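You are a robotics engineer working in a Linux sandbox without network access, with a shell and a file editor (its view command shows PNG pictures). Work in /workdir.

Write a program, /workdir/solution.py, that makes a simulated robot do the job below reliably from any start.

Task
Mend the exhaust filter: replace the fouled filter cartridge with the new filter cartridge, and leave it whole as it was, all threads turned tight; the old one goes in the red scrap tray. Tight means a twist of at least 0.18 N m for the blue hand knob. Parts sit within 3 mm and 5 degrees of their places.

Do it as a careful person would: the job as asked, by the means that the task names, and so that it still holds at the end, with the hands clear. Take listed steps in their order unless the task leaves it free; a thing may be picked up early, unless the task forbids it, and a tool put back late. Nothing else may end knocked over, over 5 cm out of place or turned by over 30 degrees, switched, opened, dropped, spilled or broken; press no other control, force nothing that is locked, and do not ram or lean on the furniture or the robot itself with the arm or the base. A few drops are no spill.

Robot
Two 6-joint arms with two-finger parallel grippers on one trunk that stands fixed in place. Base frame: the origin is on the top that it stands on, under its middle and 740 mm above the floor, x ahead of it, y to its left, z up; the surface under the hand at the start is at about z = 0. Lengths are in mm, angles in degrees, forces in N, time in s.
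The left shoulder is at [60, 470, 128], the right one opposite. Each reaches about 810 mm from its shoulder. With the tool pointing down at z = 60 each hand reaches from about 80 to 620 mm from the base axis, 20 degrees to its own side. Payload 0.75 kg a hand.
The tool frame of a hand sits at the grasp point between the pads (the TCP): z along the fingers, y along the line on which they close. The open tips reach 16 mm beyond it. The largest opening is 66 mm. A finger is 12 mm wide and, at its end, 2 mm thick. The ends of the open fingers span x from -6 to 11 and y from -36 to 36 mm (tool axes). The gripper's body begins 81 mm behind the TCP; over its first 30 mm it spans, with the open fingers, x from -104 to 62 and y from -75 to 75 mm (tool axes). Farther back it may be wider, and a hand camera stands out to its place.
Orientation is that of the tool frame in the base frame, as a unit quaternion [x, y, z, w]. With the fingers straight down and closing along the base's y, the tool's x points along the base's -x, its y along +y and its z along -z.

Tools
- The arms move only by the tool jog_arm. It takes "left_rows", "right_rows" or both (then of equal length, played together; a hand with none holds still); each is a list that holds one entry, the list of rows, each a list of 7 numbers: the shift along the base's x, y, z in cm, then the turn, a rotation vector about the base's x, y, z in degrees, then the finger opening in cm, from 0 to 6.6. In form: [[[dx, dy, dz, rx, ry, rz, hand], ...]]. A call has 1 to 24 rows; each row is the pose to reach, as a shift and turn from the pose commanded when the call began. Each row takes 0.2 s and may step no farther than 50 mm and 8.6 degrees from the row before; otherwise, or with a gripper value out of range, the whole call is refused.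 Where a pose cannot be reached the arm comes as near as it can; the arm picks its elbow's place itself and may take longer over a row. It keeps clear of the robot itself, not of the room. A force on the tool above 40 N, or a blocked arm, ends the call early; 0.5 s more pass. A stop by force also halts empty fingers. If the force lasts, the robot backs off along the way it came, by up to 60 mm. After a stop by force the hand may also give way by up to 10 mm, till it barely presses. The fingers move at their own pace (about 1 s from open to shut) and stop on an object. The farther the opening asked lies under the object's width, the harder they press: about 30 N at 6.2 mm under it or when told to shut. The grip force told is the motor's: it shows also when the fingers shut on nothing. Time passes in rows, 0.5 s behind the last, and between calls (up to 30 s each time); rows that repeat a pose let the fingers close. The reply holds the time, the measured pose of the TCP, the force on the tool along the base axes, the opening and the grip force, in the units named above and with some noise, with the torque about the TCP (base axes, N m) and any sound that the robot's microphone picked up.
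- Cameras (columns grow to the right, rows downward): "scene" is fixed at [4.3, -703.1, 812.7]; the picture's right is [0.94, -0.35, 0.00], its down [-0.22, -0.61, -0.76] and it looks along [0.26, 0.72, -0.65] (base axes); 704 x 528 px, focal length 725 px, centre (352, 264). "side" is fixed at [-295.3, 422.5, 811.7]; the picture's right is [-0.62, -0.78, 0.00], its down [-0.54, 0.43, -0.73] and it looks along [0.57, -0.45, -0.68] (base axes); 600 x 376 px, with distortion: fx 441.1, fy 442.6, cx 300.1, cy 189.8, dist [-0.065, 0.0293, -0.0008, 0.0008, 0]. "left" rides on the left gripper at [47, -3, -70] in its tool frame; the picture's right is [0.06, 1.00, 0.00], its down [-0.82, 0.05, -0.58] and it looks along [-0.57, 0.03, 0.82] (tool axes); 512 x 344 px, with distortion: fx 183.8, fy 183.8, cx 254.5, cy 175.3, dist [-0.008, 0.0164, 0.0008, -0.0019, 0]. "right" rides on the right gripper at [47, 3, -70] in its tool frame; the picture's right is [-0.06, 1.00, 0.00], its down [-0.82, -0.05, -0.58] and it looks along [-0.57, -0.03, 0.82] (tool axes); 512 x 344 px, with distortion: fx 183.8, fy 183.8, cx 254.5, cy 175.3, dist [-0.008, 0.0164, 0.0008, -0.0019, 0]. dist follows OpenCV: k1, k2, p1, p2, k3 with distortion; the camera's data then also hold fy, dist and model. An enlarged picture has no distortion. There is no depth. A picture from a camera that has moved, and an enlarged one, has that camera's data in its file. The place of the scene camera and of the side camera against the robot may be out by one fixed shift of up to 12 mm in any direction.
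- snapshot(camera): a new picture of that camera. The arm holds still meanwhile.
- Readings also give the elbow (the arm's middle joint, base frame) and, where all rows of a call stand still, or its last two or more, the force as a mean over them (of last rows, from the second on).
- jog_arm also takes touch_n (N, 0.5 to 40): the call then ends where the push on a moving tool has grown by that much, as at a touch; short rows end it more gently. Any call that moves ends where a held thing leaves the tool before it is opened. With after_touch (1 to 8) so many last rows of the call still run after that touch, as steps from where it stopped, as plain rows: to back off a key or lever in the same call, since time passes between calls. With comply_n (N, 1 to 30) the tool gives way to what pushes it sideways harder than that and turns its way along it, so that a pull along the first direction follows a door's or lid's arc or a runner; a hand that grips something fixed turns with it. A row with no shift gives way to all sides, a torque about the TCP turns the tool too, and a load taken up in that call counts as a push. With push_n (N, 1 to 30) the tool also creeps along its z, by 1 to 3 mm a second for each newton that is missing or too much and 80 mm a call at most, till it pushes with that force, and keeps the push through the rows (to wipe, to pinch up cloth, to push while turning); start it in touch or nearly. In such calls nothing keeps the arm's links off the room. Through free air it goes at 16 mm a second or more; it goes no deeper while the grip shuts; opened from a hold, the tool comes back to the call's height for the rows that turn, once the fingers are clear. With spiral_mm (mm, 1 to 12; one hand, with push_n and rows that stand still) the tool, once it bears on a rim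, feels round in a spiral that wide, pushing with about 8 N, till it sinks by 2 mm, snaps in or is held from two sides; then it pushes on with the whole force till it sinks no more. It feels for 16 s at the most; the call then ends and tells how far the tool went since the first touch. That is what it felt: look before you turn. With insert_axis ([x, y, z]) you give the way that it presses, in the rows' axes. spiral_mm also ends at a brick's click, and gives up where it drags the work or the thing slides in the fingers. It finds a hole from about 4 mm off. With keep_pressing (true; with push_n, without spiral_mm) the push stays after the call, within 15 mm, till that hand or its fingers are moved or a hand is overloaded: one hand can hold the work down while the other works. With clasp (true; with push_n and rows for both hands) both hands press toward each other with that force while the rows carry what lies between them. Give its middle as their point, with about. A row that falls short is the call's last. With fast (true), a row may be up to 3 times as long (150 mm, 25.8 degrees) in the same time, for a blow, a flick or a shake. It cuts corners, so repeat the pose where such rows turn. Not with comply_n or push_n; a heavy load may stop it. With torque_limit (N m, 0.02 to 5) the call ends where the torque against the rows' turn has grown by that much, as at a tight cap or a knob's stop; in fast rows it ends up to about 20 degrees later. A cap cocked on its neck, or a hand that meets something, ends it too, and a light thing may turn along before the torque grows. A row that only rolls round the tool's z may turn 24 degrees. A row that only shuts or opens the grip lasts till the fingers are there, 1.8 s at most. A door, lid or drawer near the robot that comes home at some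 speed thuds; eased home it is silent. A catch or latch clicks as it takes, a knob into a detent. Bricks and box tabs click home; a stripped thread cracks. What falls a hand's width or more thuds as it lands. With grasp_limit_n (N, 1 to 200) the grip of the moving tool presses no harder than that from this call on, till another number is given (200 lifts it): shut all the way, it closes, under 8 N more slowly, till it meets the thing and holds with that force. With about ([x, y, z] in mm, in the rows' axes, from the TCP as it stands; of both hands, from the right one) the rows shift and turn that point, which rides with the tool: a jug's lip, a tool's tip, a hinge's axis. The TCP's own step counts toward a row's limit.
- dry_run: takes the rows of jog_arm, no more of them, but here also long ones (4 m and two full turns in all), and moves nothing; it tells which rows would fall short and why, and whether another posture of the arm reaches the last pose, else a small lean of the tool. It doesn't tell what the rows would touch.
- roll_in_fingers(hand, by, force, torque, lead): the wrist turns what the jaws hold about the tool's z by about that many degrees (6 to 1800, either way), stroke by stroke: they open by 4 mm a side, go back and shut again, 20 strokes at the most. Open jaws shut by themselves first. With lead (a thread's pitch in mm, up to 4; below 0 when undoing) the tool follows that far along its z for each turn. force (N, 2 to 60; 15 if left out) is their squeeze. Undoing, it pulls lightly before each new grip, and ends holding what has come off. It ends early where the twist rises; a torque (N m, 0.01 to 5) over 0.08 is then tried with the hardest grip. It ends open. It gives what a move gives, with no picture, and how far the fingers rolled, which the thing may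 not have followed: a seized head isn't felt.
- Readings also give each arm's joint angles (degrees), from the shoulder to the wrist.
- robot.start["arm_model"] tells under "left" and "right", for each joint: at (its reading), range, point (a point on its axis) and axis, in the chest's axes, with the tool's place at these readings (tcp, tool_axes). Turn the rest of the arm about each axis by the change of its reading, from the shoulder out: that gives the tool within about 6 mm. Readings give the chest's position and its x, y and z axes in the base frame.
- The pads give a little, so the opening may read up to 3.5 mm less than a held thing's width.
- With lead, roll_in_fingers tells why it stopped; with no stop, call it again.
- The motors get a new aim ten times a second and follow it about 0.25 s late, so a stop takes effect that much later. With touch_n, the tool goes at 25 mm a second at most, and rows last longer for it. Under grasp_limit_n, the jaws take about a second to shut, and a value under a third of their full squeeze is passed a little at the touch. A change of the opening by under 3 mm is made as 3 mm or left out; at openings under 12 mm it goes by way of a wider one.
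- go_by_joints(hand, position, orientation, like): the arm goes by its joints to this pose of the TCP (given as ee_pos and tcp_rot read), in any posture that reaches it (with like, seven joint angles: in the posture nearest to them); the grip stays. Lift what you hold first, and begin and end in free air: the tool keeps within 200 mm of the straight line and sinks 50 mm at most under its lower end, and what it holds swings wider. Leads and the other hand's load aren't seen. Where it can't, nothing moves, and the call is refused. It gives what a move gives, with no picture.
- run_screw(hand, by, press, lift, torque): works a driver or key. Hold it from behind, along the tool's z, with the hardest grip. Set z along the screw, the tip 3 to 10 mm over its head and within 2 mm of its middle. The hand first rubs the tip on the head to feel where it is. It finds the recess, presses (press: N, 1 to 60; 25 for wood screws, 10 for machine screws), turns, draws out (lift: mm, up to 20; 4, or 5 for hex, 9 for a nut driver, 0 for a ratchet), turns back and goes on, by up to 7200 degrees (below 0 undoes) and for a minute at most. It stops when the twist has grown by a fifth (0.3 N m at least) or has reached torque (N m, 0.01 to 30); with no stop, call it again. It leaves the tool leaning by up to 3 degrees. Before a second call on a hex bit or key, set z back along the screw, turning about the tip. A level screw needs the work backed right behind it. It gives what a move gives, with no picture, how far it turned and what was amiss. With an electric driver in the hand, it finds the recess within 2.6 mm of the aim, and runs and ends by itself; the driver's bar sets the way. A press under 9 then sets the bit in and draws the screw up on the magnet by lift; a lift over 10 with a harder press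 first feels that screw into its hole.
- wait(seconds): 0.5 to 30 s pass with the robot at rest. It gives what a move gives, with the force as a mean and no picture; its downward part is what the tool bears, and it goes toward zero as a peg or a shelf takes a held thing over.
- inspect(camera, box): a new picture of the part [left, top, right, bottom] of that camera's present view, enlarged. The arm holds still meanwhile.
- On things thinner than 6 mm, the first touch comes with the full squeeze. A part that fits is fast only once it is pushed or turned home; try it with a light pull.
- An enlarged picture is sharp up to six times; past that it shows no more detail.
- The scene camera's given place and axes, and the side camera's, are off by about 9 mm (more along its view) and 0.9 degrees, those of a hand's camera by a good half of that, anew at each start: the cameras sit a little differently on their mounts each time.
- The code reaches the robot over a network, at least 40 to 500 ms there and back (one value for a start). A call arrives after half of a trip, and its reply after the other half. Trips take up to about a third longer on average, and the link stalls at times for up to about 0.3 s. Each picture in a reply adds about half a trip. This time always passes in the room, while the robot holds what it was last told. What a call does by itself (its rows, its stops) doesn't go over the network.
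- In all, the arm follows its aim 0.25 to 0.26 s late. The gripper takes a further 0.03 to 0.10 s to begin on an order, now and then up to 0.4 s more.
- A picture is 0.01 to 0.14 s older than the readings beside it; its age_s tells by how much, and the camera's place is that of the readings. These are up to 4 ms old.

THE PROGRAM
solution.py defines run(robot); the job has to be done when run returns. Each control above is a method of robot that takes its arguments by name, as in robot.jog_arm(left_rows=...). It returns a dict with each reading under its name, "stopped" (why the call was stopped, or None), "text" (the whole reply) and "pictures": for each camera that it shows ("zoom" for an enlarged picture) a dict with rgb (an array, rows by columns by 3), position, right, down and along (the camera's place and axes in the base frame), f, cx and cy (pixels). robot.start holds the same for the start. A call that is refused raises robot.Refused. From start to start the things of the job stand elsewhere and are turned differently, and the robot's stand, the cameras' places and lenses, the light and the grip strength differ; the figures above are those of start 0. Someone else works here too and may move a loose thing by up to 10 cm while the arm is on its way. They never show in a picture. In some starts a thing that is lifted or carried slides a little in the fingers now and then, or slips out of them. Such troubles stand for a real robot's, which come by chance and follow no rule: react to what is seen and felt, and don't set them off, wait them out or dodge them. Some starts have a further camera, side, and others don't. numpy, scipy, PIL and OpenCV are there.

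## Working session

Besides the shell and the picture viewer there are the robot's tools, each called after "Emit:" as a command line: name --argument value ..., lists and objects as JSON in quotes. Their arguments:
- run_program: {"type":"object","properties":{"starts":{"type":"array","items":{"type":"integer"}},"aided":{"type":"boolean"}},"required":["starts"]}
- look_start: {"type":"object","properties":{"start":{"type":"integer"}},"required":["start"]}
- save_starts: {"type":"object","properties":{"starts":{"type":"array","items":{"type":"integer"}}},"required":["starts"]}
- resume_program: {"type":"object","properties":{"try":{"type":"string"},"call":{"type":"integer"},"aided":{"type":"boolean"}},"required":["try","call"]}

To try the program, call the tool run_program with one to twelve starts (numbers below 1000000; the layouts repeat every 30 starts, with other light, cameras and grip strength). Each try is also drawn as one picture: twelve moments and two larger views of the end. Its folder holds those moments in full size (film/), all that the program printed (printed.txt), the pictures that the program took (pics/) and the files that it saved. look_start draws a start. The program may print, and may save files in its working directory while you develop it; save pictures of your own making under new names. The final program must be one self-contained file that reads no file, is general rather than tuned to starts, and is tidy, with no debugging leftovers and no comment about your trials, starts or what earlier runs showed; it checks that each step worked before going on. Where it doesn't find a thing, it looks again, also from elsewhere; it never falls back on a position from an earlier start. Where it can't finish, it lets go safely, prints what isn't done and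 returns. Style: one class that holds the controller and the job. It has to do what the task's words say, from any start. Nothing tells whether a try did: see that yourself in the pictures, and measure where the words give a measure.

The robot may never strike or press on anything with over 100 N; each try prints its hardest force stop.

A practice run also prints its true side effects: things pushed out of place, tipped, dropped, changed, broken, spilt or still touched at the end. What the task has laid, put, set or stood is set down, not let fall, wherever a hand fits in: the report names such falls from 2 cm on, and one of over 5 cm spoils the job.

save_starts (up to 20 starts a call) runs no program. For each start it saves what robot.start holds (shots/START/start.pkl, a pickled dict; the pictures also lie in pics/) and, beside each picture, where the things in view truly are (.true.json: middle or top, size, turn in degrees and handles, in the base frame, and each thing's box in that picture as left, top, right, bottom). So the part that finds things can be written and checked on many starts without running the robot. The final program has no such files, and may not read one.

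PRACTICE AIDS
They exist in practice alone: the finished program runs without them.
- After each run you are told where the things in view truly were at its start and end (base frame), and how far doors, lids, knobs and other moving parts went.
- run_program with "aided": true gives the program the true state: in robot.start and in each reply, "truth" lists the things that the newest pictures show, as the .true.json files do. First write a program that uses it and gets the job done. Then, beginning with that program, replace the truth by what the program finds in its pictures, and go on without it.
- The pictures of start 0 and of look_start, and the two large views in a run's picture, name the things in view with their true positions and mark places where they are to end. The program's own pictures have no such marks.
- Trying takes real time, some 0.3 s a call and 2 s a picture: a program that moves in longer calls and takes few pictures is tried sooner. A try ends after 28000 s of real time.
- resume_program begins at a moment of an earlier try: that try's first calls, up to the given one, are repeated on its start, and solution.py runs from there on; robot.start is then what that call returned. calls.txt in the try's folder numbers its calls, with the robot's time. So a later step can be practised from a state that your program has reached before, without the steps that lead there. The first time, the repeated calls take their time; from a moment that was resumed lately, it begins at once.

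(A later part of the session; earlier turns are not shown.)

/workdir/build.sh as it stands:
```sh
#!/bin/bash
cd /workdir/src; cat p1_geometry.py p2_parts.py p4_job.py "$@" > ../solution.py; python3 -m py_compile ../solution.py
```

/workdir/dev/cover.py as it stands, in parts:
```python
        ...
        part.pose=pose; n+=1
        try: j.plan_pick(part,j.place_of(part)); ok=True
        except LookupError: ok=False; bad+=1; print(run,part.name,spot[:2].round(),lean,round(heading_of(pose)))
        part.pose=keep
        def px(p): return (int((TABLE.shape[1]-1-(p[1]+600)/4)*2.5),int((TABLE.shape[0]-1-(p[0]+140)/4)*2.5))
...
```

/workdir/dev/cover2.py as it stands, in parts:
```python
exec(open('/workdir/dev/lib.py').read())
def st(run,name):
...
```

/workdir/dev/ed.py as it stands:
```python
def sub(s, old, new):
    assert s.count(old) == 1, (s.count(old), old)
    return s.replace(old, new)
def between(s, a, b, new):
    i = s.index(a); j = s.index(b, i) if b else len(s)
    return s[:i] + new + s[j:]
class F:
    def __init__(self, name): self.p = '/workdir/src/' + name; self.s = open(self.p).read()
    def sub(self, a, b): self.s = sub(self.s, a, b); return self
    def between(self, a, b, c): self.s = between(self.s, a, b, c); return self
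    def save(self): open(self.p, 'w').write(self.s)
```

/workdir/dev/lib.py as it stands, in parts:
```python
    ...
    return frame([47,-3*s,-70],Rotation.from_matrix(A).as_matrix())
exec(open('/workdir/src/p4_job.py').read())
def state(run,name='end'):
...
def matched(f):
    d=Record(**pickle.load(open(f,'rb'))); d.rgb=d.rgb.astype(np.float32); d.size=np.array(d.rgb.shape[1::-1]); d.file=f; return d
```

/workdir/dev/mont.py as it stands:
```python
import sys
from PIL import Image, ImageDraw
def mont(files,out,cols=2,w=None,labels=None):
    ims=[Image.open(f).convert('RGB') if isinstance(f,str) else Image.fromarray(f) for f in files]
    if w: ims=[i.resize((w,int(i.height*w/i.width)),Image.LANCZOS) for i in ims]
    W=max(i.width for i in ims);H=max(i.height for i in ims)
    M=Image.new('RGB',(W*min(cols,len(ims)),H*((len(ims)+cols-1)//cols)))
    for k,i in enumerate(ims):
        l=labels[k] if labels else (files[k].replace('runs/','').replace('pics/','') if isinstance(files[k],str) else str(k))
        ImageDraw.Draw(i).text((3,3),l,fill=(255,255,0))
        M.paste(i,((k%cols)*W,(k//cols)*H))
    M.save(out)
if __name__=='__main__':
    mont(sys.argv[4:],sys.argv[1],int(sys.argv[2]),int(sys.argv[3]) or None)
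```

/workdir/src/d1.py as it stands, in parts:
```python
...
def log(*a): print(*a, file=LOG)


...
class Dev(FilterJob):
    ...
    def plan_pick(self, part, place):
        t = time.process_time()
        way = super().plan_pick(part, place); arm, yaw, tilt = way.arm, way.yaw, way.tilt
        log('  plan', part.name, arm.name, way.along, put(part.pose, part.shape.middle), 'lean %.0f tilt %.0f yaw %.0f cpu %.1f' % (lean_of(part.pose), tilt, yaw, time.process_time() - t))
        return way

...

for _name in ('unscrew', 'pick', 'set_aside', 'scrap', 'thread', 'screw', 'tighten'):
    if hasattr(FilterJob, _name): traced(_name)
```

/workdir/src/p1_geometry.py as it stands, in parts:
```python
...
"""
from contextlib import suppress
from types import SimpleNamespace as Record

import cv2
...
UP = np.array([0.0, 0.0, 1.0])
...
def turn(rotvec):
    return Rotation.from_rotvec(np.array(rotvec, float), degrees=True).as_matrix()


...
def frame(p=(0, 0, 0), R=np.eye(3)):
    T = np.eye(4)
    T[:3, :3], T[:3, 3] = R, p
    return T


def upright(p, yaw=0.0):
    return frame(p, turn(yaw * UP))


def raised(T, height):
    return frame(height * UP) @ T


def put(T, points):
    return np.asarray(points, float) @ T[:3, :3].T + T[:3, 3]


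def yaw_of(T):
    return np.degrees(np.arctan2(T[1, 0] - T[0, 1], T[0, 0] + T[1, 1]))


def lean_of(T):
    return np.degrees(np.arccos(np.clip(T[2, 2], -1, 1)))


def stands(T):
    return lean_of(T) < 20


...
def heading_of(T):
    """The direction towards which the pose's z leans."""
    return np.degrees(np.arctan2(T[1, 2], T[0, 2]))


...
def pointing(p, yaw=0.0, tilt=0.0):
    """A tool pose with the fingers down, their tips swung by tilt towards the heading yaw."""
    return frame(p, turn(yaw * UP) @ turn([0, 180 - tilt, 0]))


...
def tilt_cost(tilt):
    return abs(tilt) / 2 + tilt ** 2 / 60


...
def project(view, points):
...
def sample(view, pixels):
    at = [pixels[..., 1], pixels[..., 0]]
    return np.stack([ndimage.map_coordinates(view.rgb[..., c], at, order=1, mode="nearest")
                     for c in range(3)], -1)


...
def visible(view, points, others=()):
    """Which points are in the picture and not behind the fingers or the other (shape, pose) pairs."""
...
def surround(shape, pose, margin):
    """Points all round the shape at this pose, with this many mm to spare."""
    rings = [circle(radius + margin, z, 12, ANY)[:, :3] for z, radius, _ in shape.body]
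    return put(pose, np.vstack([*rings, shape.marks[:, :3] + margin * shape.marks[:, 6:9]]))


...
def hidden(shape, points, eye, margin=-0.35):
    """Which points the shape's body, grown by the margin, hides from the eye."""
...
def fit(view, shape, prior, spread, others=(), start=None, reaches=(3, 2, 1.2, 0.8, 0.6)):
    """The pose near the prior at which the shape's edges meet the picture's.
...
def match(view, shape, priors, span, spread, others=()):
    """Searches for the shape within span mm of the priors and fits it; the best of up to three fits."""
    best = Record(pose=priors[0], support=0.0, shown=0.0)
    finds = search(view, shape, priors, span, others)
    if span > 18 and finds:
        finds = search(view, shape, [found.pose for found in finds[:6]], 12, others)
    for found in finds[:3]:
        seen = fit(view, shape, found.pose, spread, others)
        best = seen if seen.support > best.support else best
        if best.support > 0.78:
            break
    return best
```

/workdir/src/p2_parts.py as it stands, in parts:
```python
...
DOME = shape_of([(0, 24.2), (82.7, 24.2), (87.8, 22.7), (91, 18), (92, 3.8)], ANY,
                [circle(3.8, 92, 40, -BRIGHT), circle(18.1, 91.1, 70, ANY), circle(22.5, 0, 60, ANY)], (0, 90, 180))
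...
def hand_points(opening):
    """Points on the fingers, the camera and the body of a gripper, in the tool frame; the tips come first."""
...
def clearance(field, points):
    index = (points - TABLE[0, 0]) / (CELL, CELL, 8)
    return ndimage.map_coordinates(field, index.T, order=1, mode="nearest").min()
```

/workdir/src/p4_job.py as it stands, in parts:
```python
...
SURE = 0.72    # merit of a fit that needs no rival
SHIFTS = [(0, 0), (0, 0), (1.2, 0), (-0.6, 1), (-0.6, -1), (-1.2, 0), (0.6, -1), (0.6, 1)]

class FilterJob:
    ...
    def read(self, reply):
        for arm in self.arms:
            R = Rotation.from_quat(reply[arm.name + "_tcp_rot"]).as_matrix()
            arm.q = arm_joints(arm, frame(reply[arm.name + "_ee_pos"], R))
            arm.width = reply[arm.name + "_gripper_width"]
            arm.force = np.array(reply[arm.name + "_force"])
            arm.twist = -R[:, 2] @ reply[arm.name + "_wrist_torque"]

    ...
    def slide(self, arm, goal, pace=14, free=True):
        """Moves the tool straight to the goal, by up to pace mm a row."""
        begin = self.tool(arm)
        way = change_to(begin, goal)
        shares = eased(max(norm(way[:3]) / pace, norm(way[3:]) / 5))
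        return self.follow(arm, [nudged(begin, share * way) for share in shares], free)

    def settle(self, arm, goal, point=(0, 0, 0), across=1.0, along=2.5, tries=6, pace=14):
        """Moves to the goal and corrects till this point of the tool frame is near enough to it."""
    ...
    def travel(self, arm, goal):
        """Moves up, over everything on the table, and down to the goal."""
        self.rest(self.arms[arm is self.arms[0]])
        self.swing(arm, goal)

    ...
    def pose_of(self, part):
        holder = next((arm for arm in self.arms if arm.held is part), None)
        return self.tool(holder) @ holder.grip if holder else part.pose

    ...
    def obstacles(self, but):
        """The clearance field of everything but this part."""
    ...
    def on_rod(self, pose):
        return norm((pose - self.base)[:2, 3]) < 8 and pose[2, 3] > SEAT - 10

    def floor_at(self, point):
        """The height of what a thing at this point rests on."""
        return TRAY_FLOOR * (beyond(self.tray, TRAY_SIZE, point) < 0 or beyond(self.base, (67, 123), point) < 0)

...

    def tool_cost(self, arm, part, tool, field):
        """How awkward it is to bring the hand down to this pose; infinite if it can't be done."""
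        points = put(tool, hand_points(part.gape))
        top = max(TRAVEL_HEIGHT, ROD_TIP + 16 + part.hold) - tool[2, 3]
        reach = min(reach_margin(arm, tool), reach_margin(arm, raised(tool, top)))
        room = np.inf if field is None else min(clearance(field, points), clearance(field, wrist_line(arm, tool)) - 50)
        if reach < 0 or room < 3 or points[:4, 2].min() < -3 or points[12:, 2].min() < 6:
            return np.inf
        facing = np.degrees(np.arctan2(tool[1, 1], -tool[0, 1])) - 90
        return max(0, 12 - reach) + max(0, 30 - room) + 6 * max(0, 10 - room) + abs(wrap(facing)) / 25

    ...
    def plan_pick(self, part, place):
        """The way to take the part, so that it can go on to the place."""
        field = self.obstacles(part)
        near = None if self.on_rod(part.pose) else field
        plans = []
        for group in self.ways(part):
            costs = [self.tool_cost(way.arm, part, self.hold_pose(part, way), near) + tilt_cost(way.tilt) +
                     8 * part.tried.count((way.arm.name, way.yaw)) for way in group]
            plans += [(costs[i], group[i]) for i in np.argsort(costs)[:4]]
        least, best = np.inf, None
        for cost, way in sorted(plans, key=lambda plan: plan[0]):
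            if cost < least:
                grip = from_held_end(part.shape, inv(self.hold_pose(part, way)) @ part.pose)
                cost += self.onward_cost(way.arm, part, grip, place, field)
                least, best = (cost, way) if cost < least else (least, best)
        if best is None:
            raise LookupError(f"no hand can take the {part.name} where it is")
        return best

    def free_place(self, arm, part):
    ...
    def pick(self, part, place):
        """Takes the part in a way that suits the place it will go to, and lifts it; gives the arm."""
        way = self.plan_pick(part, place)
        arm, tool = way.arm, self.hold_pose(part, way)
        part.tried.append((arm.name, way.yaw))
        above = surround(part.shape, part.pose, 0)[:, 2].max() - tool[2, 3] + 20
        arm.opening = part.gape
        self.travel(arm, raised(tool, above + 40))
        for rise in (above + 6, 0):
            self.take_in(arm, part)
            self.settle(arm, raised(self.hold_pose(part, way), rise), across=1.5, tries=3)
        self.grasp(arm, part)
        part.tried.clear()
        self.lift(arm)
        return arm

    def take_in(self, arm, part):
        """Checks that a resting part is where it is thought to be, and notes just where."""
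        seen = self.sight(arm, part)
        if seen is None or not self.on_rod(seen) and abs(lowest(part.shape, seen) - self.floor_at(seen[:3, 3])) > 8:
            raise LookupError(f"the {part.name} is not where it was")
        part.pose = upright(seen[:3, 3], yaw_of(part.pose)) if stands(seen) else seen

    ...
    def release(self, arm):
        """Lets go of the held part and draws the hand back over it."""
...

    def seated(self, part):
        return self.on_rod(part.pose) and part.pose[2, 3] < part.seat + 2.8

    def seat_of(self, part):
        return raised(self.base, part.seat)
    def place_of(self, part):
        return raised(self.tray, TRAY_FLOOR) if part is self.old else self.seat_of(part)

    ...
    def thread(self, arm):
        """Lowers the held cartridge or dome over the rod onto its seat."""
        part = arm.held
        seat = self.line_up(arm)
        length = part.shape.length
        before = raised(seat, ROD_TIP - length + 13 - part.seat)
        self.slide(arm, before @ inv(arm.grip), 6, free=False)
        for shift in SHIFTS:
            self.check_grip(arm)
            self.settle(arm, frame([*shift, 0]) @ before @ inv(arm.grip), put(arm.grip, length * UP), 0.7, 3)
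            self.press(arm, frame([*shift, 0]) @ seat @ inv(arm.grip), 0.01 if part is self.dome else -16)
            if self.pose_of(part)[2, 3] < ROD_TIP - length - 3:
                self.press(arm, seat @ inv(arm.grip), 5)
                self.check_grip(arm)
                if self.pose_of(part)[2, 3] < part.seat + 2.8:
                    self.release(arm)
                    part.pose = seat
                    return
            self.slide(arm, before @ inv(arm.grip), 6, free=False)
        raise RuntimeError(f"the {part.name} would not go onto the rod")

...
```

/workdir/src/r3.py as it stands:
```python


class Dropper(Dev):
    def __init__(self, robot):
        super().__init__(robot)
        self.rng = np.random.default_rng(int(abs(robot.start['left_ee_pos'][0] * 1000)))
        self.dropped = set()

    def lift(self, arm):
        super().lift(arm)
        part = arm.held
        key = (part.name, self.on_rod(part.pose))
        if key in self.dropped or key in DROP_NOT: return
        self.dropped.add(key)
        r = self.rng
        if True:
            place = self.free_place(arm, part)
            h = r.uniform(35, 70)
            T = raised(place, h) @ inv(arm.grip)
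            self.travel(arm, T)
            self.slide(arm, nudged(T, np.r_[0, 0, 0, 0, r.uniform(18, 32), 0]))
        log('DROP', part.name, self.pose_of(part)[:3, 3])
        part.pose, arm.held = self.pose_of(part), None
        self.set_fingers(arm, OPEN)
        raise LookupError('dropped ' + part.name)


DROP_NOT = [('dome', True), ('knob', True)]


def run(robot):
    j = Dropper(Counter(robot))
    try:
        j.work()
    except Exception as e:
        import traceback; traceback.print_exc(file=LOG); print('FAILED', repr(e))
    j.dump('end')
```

```bash
cd /workdir; cat > dev/stats.py <<'EOF'
import re,sys,collections,numpy as np
sup=collections.defaultdict(list); seat=collections.defaultdict(list); retries=[]
for r in sys.argv[1:]:
    L=open(r+'/log.txt').read().split('\n'); step='survey'; part=''; base=None; last=None; presses=0
    for l in L+['END']:
        if re.match(r'[A-Z]',l):
            if step=='THREAD' and last: seat[last[0]].append((last[1]-46,last[1]-46-base,presses,r[-2:]))
            step=l.split()[0]; last=None; presses=0
        if l.startswith('  press'): presses+=1
        m=re.match(r'  v\d+ (\w+) sup ([\d.]+) sh ([\d.]+) d \[(.*?)\] at \[(.*?)\]',l)
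        if m:
            z=float(m[5].split()[2])
            sup[step,m[1]].append((float(m[2]),float(m[3]),r[-2:]))
            if m[1]=='BASE': base=z
            else: last=(m[1],z)
for k,v in sorted(sup.items()):
    v=sorted(v); print(k,len(v),'sup',[(a,c) for a,b,c in v[:3]],'shown',sorted((b,c) for a,b,c in v)[:2])
for k,v in seat.items():
    print(k,'abs',np.round(sorted(a[0] for a in v),1)); print('  rel',np.round(sorted(a[1] for a in v),1),'presses',[a[2:] for a in v if a[2]!=2])
EOF
python3 dev/stats.py runs/026_* runs/027_*
```

```text
('LOCATE', 'CARTRIDGE') 42 sup [(0.12, '50'), (0.15, '50'), (0.16, '50')] shown [(0.46, '50'), (0.66, '50')]
('LOCATE', 'DOME') 3 sup [(0.86, '52'), (0.87, '69'), (0.96, '69')] shown [(0.92, '52'), (1.0, '69')]
('PICK', 'CARTRIDGE') 144 sup [(0.64, '63'), (0.65, '62'), (0.71, '65')] shown [(0.57, '62'), (0.65, '61')]
('PICK', 'DOME') 150 sup [(0.1, '69'), (0.64, '67'), (0.67, '62')] shown [(0.9, '60'), (0.9, '72')]
('PICK', 'KNOB') 72 sup [(0.85, '65'), (0.86, '60'), (0.87, '59')] shown [(1.0, '49'), (1.0, '49')]
('SCRAP', 'CARTRIDGE') 48 sup [(0.68, '62'), (0.73, '65'), (0.74, '57')] shown [(0.67, '62'), (0.71, '65')]
('SCREW', 'BASE') 24 sup [(0.86, '50'), (0.86, '58'), (0.87, '67')] shown [(0.28, '49'), (0.31, '53')]
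('SCREW', 'KNOB') 24 sup [(0.87, '50'), (0.91, '64'), (0.92, '60')] shown [(1.0, '49'), (1.0, '50')]
('SET_ASIDE', 'DOME') 48 sup [(0.67, '67'), (0.71, '56'), (0.72, '63')] shown [(1.0, '49'), (1.0, '49')]
('SET_ASIDE', 'KNOB') 48 sup [(0.91, '50'), (0.92, '49'), (0.92, '55')] shown [(1.0, '49'), (1.0, '49')]
('THREAD', 'BASE') 48 sup [(0.83, '63'), (0.88, '61'), (0.88, '50')] shown [(0.08, '61'), (0.43, '58')]
('THREAD', 'CARTRIDGE') 72 sup [(0.68, '63'), (0.69, '63'), (0.69, '60')] shown [(0.81, '53'), (0.83, '71')]
('THREAD', 'DOME') 78 sup [(0.61, '63'), (0.66, '67'), (0.67, '64')] shown [(0.89, '57'), (0.89, '65')]
('TIGHTEN', 'KNOB') 24 sup [(0.76, '69'), (0.77, '70'), (0.78, '60')] shown [(1.0, '49'), (1.0, '50')]
('UNSCREW', 'KNOB') 48 sup [(0.87, '60'), (0.89, '64'), (0.91, '60')] shown [(1.0, '49'), (1.0, '49')]
CARTRIDGE abs [0.2 0.8 0.9 0.9 0.9 0.9 1.  1.  1.  1.1 1.1 1.2 1.2 1.2 1.3 1.3 1.3 1.4
 1.5 1.8 1.8 1.9 2.3 2.6]
  rel [-0.3 -0.1 -0.   0.1  0.1  0.3  0.3  0.4  0.5  0.5  0.6  0.6  0.6  0.7
  0.7  0.8  0.8  0.9  0.9  1.   1.   1.1  1.2  1.3] presses []
DOME abs [0.5 0.7 0.8 0.9 0.9 0.9 1.  1.  1.1 1.2 1.3 1.3 1.3 1.3 1.4 1.4 1.4 1.4
 1.5 1.5 1.5 1.9 2.  2.5]
  rel [-0.1 -0.   0.1  0.1  0.2  0.3  0.4  0.5  0.6  0.7  0.7  0.7  0.9  0.9
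  1.   1.1  1.2  1.3  1.4  1.4  1.5  1.6  1.6  1.8] presses [(6, '51'), (4, '62')]
```

```bash
cd /workdir; for r in 026_start51 027_start62; do ./L $r | cut -c1-140 | awk '/^THREAD/{n++} /^PICK/{if(n==2)n++} n==2'; done; ./L 026_start50 | head -42 | cut -c1-130
```

```text
THREAD  call 198 t 431 right
  v42 BASE sup 0.98 sh 0.56 d [0.2 0.5 0.3] at [279.2 -18.    0.3] lean 0.1
  v43 DOME sup 0.85 sh 1.00 d [-0.4  0.3 -0.6] at [276.4 -17.6 158.3] lean 0.2
  settle True 2 [-0.5  0.6 -0.5 -0.1  0.2] z 219
  v44 DOME sup 0.90 sh 1.00 d [-0.3  0.3  0.2] at [279.3 -20.9  64.6] lean 0.3
  settle True 3 [-0.1  0.4  0.1 -0.4 -0. ] z 133
  press 0 short 5.6 [0.21 0.95 5.56] F [ 0.2  0.3 11.1] foot [279.51 -16.72  51.82]
  press 5 short 10.4 [-0.09  0.36  5.42] F [-3.  -5.6 15.5] foot [279.59 -16.79  51.68]
  v45 DOME sup 0.89 sh 0.90 d [-0.2 -0.   0.1] at [279.6 -16.7  51.7] lean 0.9
  v46 DOME sup 0.91 sh 1.00 d [-0.1  0.2  0.6] at [280.1 -15.7  69.4] lean 0.2
  settle True 4 [-0.2 -0.1  1.2 -0.2  0. ] z 132
  press 0 short 5.6 [0.04 0.81 5.64] F [ 1.   0.5 11.9] foot [279.71 -17.01  51.89]
  press 5 short 10.3 [0.03 0.28 5.3 ] F [-1.2 -3.9 15.5] foot [279.57 -16.89  51.56]
  v47 DOME sup 0.92 sh 0.91 d [-0.   0.2  0.2] at [279.7 -16.7  51.7] lean 0.9
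  v48 DOME sup 0.93 sh 1.00 d [-0.5  0.1  0. ] at [279.9 -17.5  70.2] lean 0.4
  settle True 1 [ 0.4  0.5  2.5 -0.5 -0.2] z 132
  press 0 short 1.3 [-0.94  0.85  1.24] F [-4.1 -6.6  1.2] foot [279.63 -17.34  47.5 ]
  press 5 short 6.2 [0.25 1.06 1.16] F [1.3 3.4 4.2] foot [279.74 -16.99  47.41]
  v49 DOME sup 0.89 sh 0.92 d [-0.6 -0.2 -0.1] at [278.8 -17.4  47.3] lean 0.5
THREAD  call 193 t 407 right
  v42 BASE sup 0.99 sh 0.49 d [0.7 0.  0.7] at [ 286.8 -122.3    0.7] lean 0.3
  v43 DOME sup 0.92 sh 1.00 d [-0.3  0.5 -0. ] at [ 286.2 -122.7  157. ] lean 0.3
  settle True 2 [ 0.2 -0.6 -2.1  0.1 -0.2] z 215
  v44 DOME sup 0.88 sh 1.00 d [-0.1 -0.2 -0. ] at [ 285.5 -124.4   68.1] lean 0.8
  settle False 7 [ 0.6  0.5  0.8  0.1 -0. ] z 129
  press 0 short 4.7 [-0.04  0.38  4.65] F [-2.2 -1.3 15. ] foot [ 286.95 -121.96   51.32]
  press 5 short 9.5 [-0.15  0.08  4.55] F [-4.6 -5.5 18.9] foot [ 286.99 -122.08   51.22]
  v45 DOME sup 0.77 sh 0.92 d [-0.4  0.5  0.4] at [ 286.4 -120.6   51.6] lean 1.8
  v46 DOME sup 0.92 sh 1.00 d [-0.2  0.1 -0. ] at [ 287.6 -123.3   66.7] lean 0.6
  settle True 2 [ 0.4  0.3  0.1 -0.2  0.2] z 129
  press 0 short 3.6 [0.33 0.09 3.62] F [-1.5  0.8 -0.9] foot [ 287.2  -122.29   50.29]
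  press 5 short 5.7 [ 0.02 -0.31  0.73] F [ 0.6  2.5 12.2] foot [ 286.89 -122.69   47.39]
  v47 DOME sup 0.89 sh 0.91 d [-0.3  0.7 -0.2] at [ 286.7 -122.1   47.2] lean 0.2
left [ 0.61 -0.5   1.2  -3.42 -1.29 -2.48] [-5.5   1.75  1.65  0.29  0.14 -0.22]
right [ 0.79 -0.19 -0.33 -2.23  0.93  2.05] [-4.12 -0.66 -3.25  0.25 -0.17  0.12]
base [233.24 -23.24] sightings 18
  tray [256. 266.] 90
LOCATE new cartridge 33
  v15 CARTRIDGE sup 0.73 sh 1.00 d [-0.2 -0.2 -1.6] at [ 155.3 -134.2   -1.6] lean 0.5
  v15 CARTRIDGE sup 0.19 sh 1.00 d [  8.9 -10.2   0.2] at [ 177.4 -178.9   17.4] lean 90.9
  v15 CARTRIDGE sup 0.15 sh 1.00 d [15.5  5.3  0.2] at [188.8 -96.6  17.6] lean 91.2
  v16 CARTRIDGE sup 0.12 sh 0.91 d [ 0.4 -0.4  1.1] at [194.1  -3.8   1.1] lean 0.4
  v16 CARTRIDGE sup 0.42 sh 0.66 d [ 21.5 -10.4   0.3] at [213.4 -50.9  19.3] lean 93.7
  v16 CARTRIDGE sup 0.35 sh 0.46 d [31.7 17.9  0.5] at [261.7  13.6  23.9] lean 100.5
  v17 CARTRIDGE sup 0.76 sh 1.00 d [-8.9 11.1 -1.4] at [ 155.1 -134.4   -1.4] lean 0.3
  v17 CARTRIDGE sup 0.19 sh 1.00 d [0.7 0.2 0.1] at [ 177.4 -180.    19.5] lean 94.3
  v17 CARTRIDGE sup 0.16 sh 1.00 d [ 4.2  2.  -0.1] at [ 161.2 -107.3   16.6] lean 90.1
  v18 CARTRIDGE sup 0.87 sh 1.00 d [-17.1 -15.   -1.3] at [ 161.8 -134.6   -1.1] lean 5.8
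  located [ 158.1  -134.47   35.71] lean 6 heading 178 low -2.7 cpu 39.4
UNSCREW  call 41 t 108
  settle True 2 [-0.7 -0.8  1.1  0.2 -0.3] z 160
  width 33.8
  settle False 5 [ 1.2 -1.3 -1.8 -0.1 -0.1] z 161
  width 32.8
  settle True 2 [-0.7  0.7  0.2 -0.1 -0.1] z 162
  width 33.2
  settle True 4 [0.1 0.1 0.8 0.1 0.2] z 163
  width 33.2
  press -8 short 7.8 [-0.   -0.02  0.21] F [  0.4  -0.9 -23.7] foot [232.93 -23.11 140.53]
  settle True 2 [ 0.6  0.6 -1.  -0.   0.2] z 164
  width 33.2
  press -8 short 7.9 [-0.   -0.02  0.11] F [  0.9   3.7 -20.4] foot [232.99 -23.03 141.72]
  settle False 5 [-0.4  0.9  1.1 -0.   0.3] z 164
  width 33.4
  press -8 short 7.9 [-0.01  0.07  0.1 ] F [  0.3  -2.6 -22.6] foot [232.92 -23.1  142.21]
  settle True 2 [-0.3 -0.3 -0.2 -0.2 -0.2] z 165
  width 33.8
  press -8 short 4.2 [-0.33  0.11 12.21] F [-1.2 -2.7 -3.9] foot [232.5  -23.02 158.2 ]
  v19 KNOB sup 0.93 sh 1.00 d [0.1 0.2 0.8] at [232.7 -22.5 159. ] lean 1.7
  v20 KNOB sup 0.93 sh 1.00 d [-1.4 -0.  -0. ] at [232.7 -21.2 189.4] lean 3.2
SET_ASIDE  call 101 t 242 right
  set_down [ 268. -168.    0.] lean 0 tool tilt 4
  v21 KNOB sup 0.91 sh 1.00 d [-0.6  0.  -0.3] at [ 267.  -171.7   52.4] lean 1.5
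  settle True 2 [-0.4 -0.9 -1.9  0.4 -0.2] z 67
  press -10 short 2.0 [ 1.83 -0.15 11.96] F [0.2 1.5 2.6] foot [ 269.94 -168.03   11.97]
```

```bash
cd /workdir; cat > dev/label.py <<'EOF'
exec(open('/workdir/dev/lib.py').read())
rows=[]
for run in sys.argv[1:]:
    ims=[]
    for f in sorted(glob.glob('/workdir/runs/%s/m*.pkl'%run)):
        d=matched(f)
        if d.name!='DOME': continue
        pose=d.fit@upright((0,0,0),-yaw_of(d.fit))
        a,z=np.meshgrid(np.radians(np.arange(0,360,2.)),np.arange(82,0,-1.))
        P=np.stack([24.3*np.cos(a),24.3*np.sin(a),z],-1).reshape(-1,3)
        ok=visible(d,put(pose,P))&~hidden(DOME,P,put(inv(pose),d.pose[:3,3]))
        im=(sample(d,project(d,put(pose,P)))*ok[:,None]+~ok[:,None]*np.array([0,0,90])).reshape(*a.shape,3).astype(np.uint8)
        im[::10,:4]=255; im[-3:,::15]=255
        ims.append(im)
    rows.append(np.vstack(ims[:11]))
Image.fromarray(cv2.resize(np.hstack(rows),None,fx=1.4,fy=1.1)).save('v/a.png')
EOF
python3 dev/label.py 026_start51 026_start49 027_start66 026_start60 027_start69
```

```text
(no output)
```

View /workdir/v/a.png

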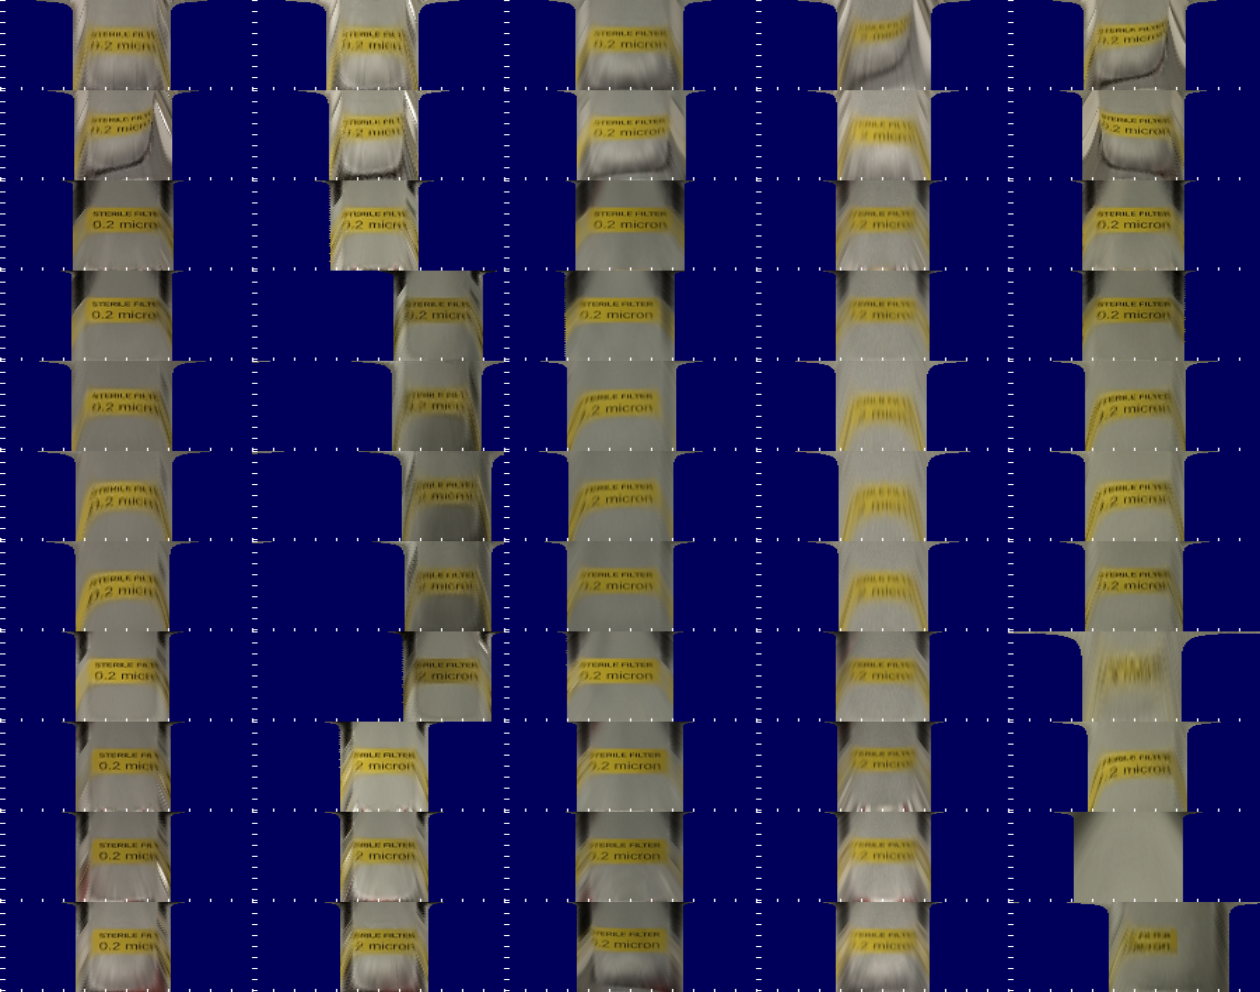

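```bash
cd /workdir; cp -r src src_v2; python3 - <<'EOF'
import sys; sys.path.insert(0,'dev')
from ed import F
F('p1_geometry.py').sub("from contextlib import suppress\n","from contextlib import suppress\nfrom itertools import product\n").save()
f=F('p4_job.py')
f.sub("SHIFTS = [(0, 0), (0, 0), (1.2, 0), (-0.6, 1), (-0.6, -1), (-1.2, 0), (0.6, -1), (0.6, 1)]",
"""SHIFTS = [0 * UP] * 2 + [turn(angle * UP)[:, 0] * size    # aims to try, in turn, for a part that goes onto the rod
                         for size in (1.2, 2.4) for angle in (0, 120, 240, 180, 300, 60)]""")
f.s=f.s.replace("frame([*shift, 0])","frame(shift)")
f.sub("""    def tool_cost(self, arm, part, tool, field):
        \"\"\"How awkward it is to bring the hand down to this pose; infinite if it can't be done.\"\"\"
        points = put(tool, hand_points(part.gape))
""","""    def tool_cost(self, arm, part, tool, field, shut=False):
        \"\"\"How awkward it is to bring the hand down to this pose; infinite if it can't be done.\"\"\"
        points = put(tool, hand_points(0 if shut else part.gape))
""")
f.sub("""        \"\"\"The way to take the part, so that it can go on to the place.\"\"\"""","""        \"\"\"The way to take the part, so that it can go on to the place; None if there is no way.\"\"\"""")
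f.sub("""        if best is None:
            raise LookupError(f"no hand can take the {part.name} where it is")
        return best
""","""        return best

    def plan_shove(self, part):
        \"\"\"The arm and the tool's path for a push with shut fingers that brings the part into the open.\"\"\"
        field, corners = self.obstacles(part), surround(part.shape, part.pose, 0)
        middle = put(part.pose, part.shape.middle)
        least, best = np.inf, None
        for heading, length in product(range(0, 360, 20), (45, 90)):
            ahead = turn(heading * UP)[:, 0]
            behind = middle + ahead * (np.min((corners - middle) @ ahead) - 18)
            behind[2] = self.floor_at(behind) + 22
            rooms = [clearance(field, corners + share * length * ahead) for share in (0, 0.5, 1)]
            if rooms[2] < rooms[0] + 3 or rooms[1] < rooms[0] - 3:
                continue
            for arm, yaw, tilt in product(self.arms, range(0, 360, 45), (0, 20, 40)):
                path = [pointing(behind + d * ahead, yaw, tilt) for d in np.linspace(0, 14 + length, 4)]
                cost = max(self.tool_cost(arm, part, tool, field, shut=True) for tool in path) + \\
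                    tilt_cost(tilt) + length / 3 - 2 * min(rooms[2], 35)
                least, best = (cost, (arm, path)) if cost < least else (least, best)
        if best is None:
            raise RuntimeError(f"no hand can take the {part.name} where it is")
        return best
""")
f.sub("""        way = self.plan_pick(part, place)
""","""        way = self.plan_pick(part, place)
        if way is None:
            self.shove(part)
            raise LookupError(f"the {part.name} had to be pushed")
""")
f.sub("""    def take_in(self, arm, part):""","""    def shove(self, part):
        \"\"\"Slowly pushes a fallen part away from what it lies against.\"\"\"
        arm, (first, *_, last) = self.plan_shove(part)
        arm.opening = 0
        self.travel(arm, raised(first, 60))
        self.settle(arm, raised(first, 50), across=1.5, tries=3)
        self.slide(arm, first, 7)
        self.slide(arm, last, 4, free=False)
        self.slide(arm, raised(last, 70))
        part.pose = frame((last - first)[:3, 3]) @ part.pose

    def take_in(self, arm, part):""")
f.sub("""    def seated(self, part):
        return self.on_rod(part.pose) and part.pose[2, 3] < part.seat + 2.8
""","""    def seated(self, part):
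        pose = self.pose_of(part)
        return self.on_rod(pose) and pose[2, 3] < part.seat + 4
""")
f.sub("""                if self.pose_of(part)[2, 3] < part.seat + 2.8:
                    self.release(arm)
                    part.pose = seat
                    return
""","""                if self.seated(part):
                    self.release(arm)
                    return self.take_in(arm, part)
""")
f.save()
F('d1.py').sub("""        way = super().plan_pick(part, place); arm""","""        way = super().plan_pick(part, place)
        if way is None: return None
        arm""").sub("('unscrew', 'pick',","('unscrew', 'shove', 'pick',").save()
EOF
grep -n "shift" src/p4_job.py | head -20
python3 - <<'EOF'
s=open('/workdir/dev/cover.py').read()
s=s.replace("""        try: j.plan_pick(part,j.place_of(part)); ok=True
        except LookupError: ok=False; bad+=1; print(run,part.name,spot[:2].round(),lean,round(heading_of(pose)))
""","""        ok=j.plan_pick(part,j.place_of(part)) is not None
        if not ok:
            t=time.time(); msg=''
            for _ in range(3):
                try: arm,path=j.plan_shove(part)
                except RuntimeError: msg+=' NO SHOVE'; break
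                d=(path[-1]-path[0])[:3,3]; d=d*(1-14/norm(d)); part.pose=frame(d)@part.pose; msg+=' %s %s tilt %.0f'%(arm.name,d[:2].round(),180-lean_of(path[0]))
                ok=j.plan_pick(part,j.place_of(part)) is not None
                if ok: break
            bad+=not ok; print(run,part.name,spot[:2].round(),lean,round(heading_of(pose)),msg,ok,'%.1fs'%(time.time()-t))
""")
open('/workdir/dev/cover.py','w').write(s)
EOF
(python3 dev/cover.py 1 026_start53 > v/c1.txt &  python3 dev/cover.py 2 026_start56 > v/c2.txt; wait); cat v/c1.txt v/c2.txt
```

```text
73:        """Runs rows of (shift, turn) that end at this pose; False if the call was stopped on the way."""
74:        rows = [[*shift / 10, *rotvec, arm.opening / 10] for shift, rotvec in moves]
364:        shift = frame(put(knob.pose, KNOB.middle) - put(self.knob.pose, KNOB.middle))
366:        plates = [shift @ self.base @ upright((0, 0, 0), yaw) for yaw in yaws]
367:        others = [(shape, shift @ pose) for shape, pose in self.hiders(None)]
416:        for shift in ((0, -120), (0, -120), (-90, -60), (90, -120), (0, 60), (-90, 60), (90, 60), (0, -350)):
421:            self.travel(arm, self.watch_pose(arm, near + (*shift, 0)))
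753:        for shift in SHIFTS:
755:            self.settle(arm, frame(shift) @ before @ inv(arm.grip), put(arm.grip, length * UP), 0.7, 3)
756:            self.press(arm, frame(shift) @ seat @ inv(arm.grip), 0.01 if part is self.dome else -16)
820:        for shift in SHIFTS:
821:            seat = frame(shift) @ self.line_up(arm)
026_start53 new cartridge [ 230. -199.] 90 -130  right [-45. -78.] tilt 0 True 1.2s
026_start53 new cartridge [ 175. -372.] 90 -41  NO SHOVE False 1.8s
026_start53 dome [ 238. -317.] 90 145  right [  8. -44.] tilt 0 True 2.3s
026_start53 dome [ 93. -12.] 90 75  left [ 23. -39.] tilt 40 True 2.5s
026_start53 new cartridge [259. -93.] 90 109  right [ 8. 44.] tilt 0 True 3.4s
026_start53 new cartridge [ 285. -175.] 90 48  right [-69. -58.] tilt 20 True 2.5s
026_start53 knob [ 354. -228.] 57 19  NO SHOVE False 1.2s
026_start53 knob [ 343. -350.] 57 -68  right [  8. -44.] tilt 20 True 3.2s
026_start53 dome [ 287. -323.] 90 18  right [-22. -39.] tilt 0 True 1.6s
026_start53 new cartridge [ 132. -151.] 90 104  right [  8. -44.] tilt 0 True 3.2s
026_start53 dome [ 227. -185.] 90 60  right [69. 58.] tilt 0 True 2.4s
026_start53 dome [  11. -341.] 90 15  NO SHOVE False 2.3s
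026_start53 knob [ 85. -24.] 57 -101  NO SHOVE False 2.3s
026_start53 new cartridge [281. 202.] 90 -28  left [69. 58.] tilt 0 True 1.7s
026_start53 new cartridge [ 162. -180.] 90 -72  right [-69.  58.] tilt 0 True 3.6s
026_start53 4 of 120
026_start56 dome [390. 181.] 90 68  left [69. 58.] tilt 20 True 2.5s
026_start56 new cartridge [288. 336.] 90 -110  NO SHOVE False 0.5s
026_start56 new cartridge [ 128. -280.] 90 103  right [-34.  29.] tilt 40 True 2.4s
026_start56 dome [230. -79.] 90 -65  right [ 16. -89.] tilt 0 True 3.2s
026_start56 knob [382. -63.] 57 -109  NO SHOVE False 2.1s
026_start56 knob [217. 246.] 57 -38  left [-16. -89.] tilt 0 True 2.3s
026_start56 new cartridge [254. -83.] 90 124  right [-69.  58.] tilt 0 True 2.8s
026_start56 new cartridge [272. -93.] 90 -27  right [ 69. -58.] tilt 0 True 2.3s
026_start56 knob [ 115. -271.] 57 -106  right [-42.  15.] tilt 20 True 1.7s
026_start56 knob [362.   2.] 57 -140  NO SHOVE False 0.9s
026_start56 new cartridge [ 175. -206.] 90 -68  NO SHOVE False 2.9s
026_start56 dome [335. -49.] 90 73  NO SHOVE False 0.8s
026_start56 5 of 120
```

```bash
cd /workdir; python3 - <<'EOF'
s=open('/workdir/src/r3.py').read()
s=s.replace("""    def lift(self, arm):""","""    shoved = set()

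    def plan_pick(self, part, place):
        if (part.name, part is self.old) in self.dropped and part.name not in self.shoved and not stands(part.pose):
            self.shoved.add(part.name)
            return None
        return super().plan_pick(part, place)

    def plan_shove(self, part):
        arm, path = super().plan_shove(part)
        log('  shove', arm.name, path[0][:3, 3], path[-1][:3, 3], 'tilt %.0f' % (180 - lean_of(path[0])))
        return arm, path

    def lift(self, arm):""")
open('/workdir/src/r4.py','w').write(s)
EOF
./build.sh d1.py r4.py
```

```text
(no output)
```

Emit:
run_program --starts '[47,48,5,73]'

```text
start 47: the program ran to its end; ended at 1209 s after 605 calls; force stops 4, the hardest at 49 N; side effects: none; picture: runs/028_start47/film.png
truly, at the start (base frame, mm): new filter cartridge middle [299.0, 7.0, 37.0], turned 23.0 degrees; steel filter dome middle [185.0, -70.0, 92.0], turned -90.0 degrees; blue hand knob middle [185.0, -70.0, 150.0], turned -90.0 degrees; scrap top [205.0, 215.0, 4.0], turned -90.0 degrees; red scrap tray middle [205.0, 215.0, 18.0], turned -90.0 degrees; filter leaflet middle [505.0, -158.0, 133.0], turned -102.0 degrees
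truly, at the end (base frame, mm): new filter cartridge middle [304.0, -205.0, 17.0], turned 89.0 degrees; steel filter dome middle [73.0, -209.0, 46.0], turned -90.0 degrees; blue hand knob middle [209.0, -265.0, 13.0], turned 46.0 degrees; fouled filter cartridge middle [206.0, 220.0, 41.0], turned 136.0 degrees; scrap top [205.0, 215.0, 4.0], turned -90.0 degrees; red scrap tray middle [205.0, 215.0, 18.0], turned -90.0 degrees; filter leaflet middle [505.0, -158.0, 133.0], turned -102.0 degrees
> the fouled cartridge had to be pushed
> the new cartridge had to be pushed
> the new cartridge is not where it was
> the new cartridge has slipped
> the new cartridge is not where it was
Stopped because the new cartridge would not go onto the rod. Not done: fit the new cartridge, fit the dome, screw the knob tight.

start 48: the program ran to its end; ended at 1555 s after 645 calls; force stops 67, the hardest at 48 N; side effects: none; picture: runs/028_start48/film.png
truly, at the start (base frame, mm): new filter cartridge middle [287.0, -157.0, 37.0], turned -67.0 degrees; steel filter dome middle [285.0, -20.0, 92.0], turned -90.0 degrees; blue hand knob middle [285.0, -20.0, 150.0], turned -90.0 degrees; scrap top [305.0, 265.0, 4.0], turned -90.0 degrees; red scrap tray middle [305.0, 265.0, 18.0], turned -90.0 degrees; filter leaflet middle [539.0, -7.0, 133.0], turned -92.0 degrees
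truly, at the end (base frame, mm): new filter cartridge middle [153.0, -13.0, 16.0], turned 89.0 degrees; steel filter dome middle [117.0, 51.0, 24.0], turned 114.0 degrees; blue hand knob middle [151.0, -97.0, 13.0], turned 143.0 degrees; fouled filter cartridge middle [301.0, 270.0, 41.0], turned -46.0 degrees; scrap top [305.0, 265.0, 4.0], turned -90.0 degrees; red scrap tray middle [305.0, 265.0, 18.0], turned -90.0 degrees
> the dome has slipped
> the fouled cartridge had to be pushed
> the fouled cartridge has slipped
> the fouled cartridge is not where it was
> the new cartridge had to be pushed
> the new cartridge is not between the fingers
> the new cartridge is not between the fingers
> the new cartridge is not between the fingers
> the new cartridge is not between the fingers
> the new cartridge is not between the fingers
> the new cartridge is not between the fingers
> the new cartridge is not between the fingers
> the new cartridge is not between the fingers
> the new cartridge is not between the fingers
> the new cartridge is not between the fingers
> the new cartridge is not between the fingers
> the new cartridge is not between the fingers
> the new cartridge is not between the fingers
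> the new cartridge is not between the fingers
> the new cartridge is not between the fingers
> the new cartridge is not between the fingers
Stopped because the new cartridge could not be brought to its place. Not done: fit the new cartridge, fit the dome, screw the knob tight.

start 5: the program ran to its end; ended at 1023 s after 494 calls; force stops 0; side effects: none; picture: runs/028_start5/film.png
truly, at the start (base frame, mm): new filter cartridge middle [338.0, -181.0, 37.0], turned -145.0 degrees; steel filter dome middle [285.0, -120.0, 92.0], turned -90.0 degrees; blue hand knob middle [285.0, -120.0, 150.0], turned -90.0 degrees; scrap top [305.0, 165.0, 4.0], turned -90.0 degrees; red scrap tray middle [305.0, 165.0, 18.0], turned -90.0 degrees; filter leaflet middle [550.0, -90.0, 133.0], turned -84.0 degrees
truly, at the end (base frame, mm): 
> the fouled cartridge had to be pushed
> the new cartridge had to be pushed
Stopped because the new cartridge would not go onto the rod. Not done: fit the new cartridge, fit the dome, screw the knob tight.

start 73: the program ran to its end; ended at 956 s after 520 calls; force stops 0; side effects: none; picture: runs/028_start73/film.png
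truly, at the start (base frame, mm): new filter cartridge middle [248.0, 93.0, 37.0], turned 113.0 degrees; steel filter dome middle [285.0, -20.0, 92.0], turned -90.0 degrees; blue hand knob middle [285.0, -20.0, 150.0], turned -90.0 degrees; scrap top [305.0, 265.0, 4.0], turned -90.0 degrees; red scrap tray middle [305.0, 265.0, 18.0], turned -90.0 degrees; filter leaflet middle [547.0, 11.0, 133.0], turned -91.0 degrees
truly, at the end (base frame, mm): 
> the fouled cartridge had to be pushed
> the fouled cartridge is not where it was
> the new cartridge had to be pushed
Stopped because the new cartridge would not go onto the rod. Not done: fit the new cartridge, fit the dome, screw the knob tight.
```

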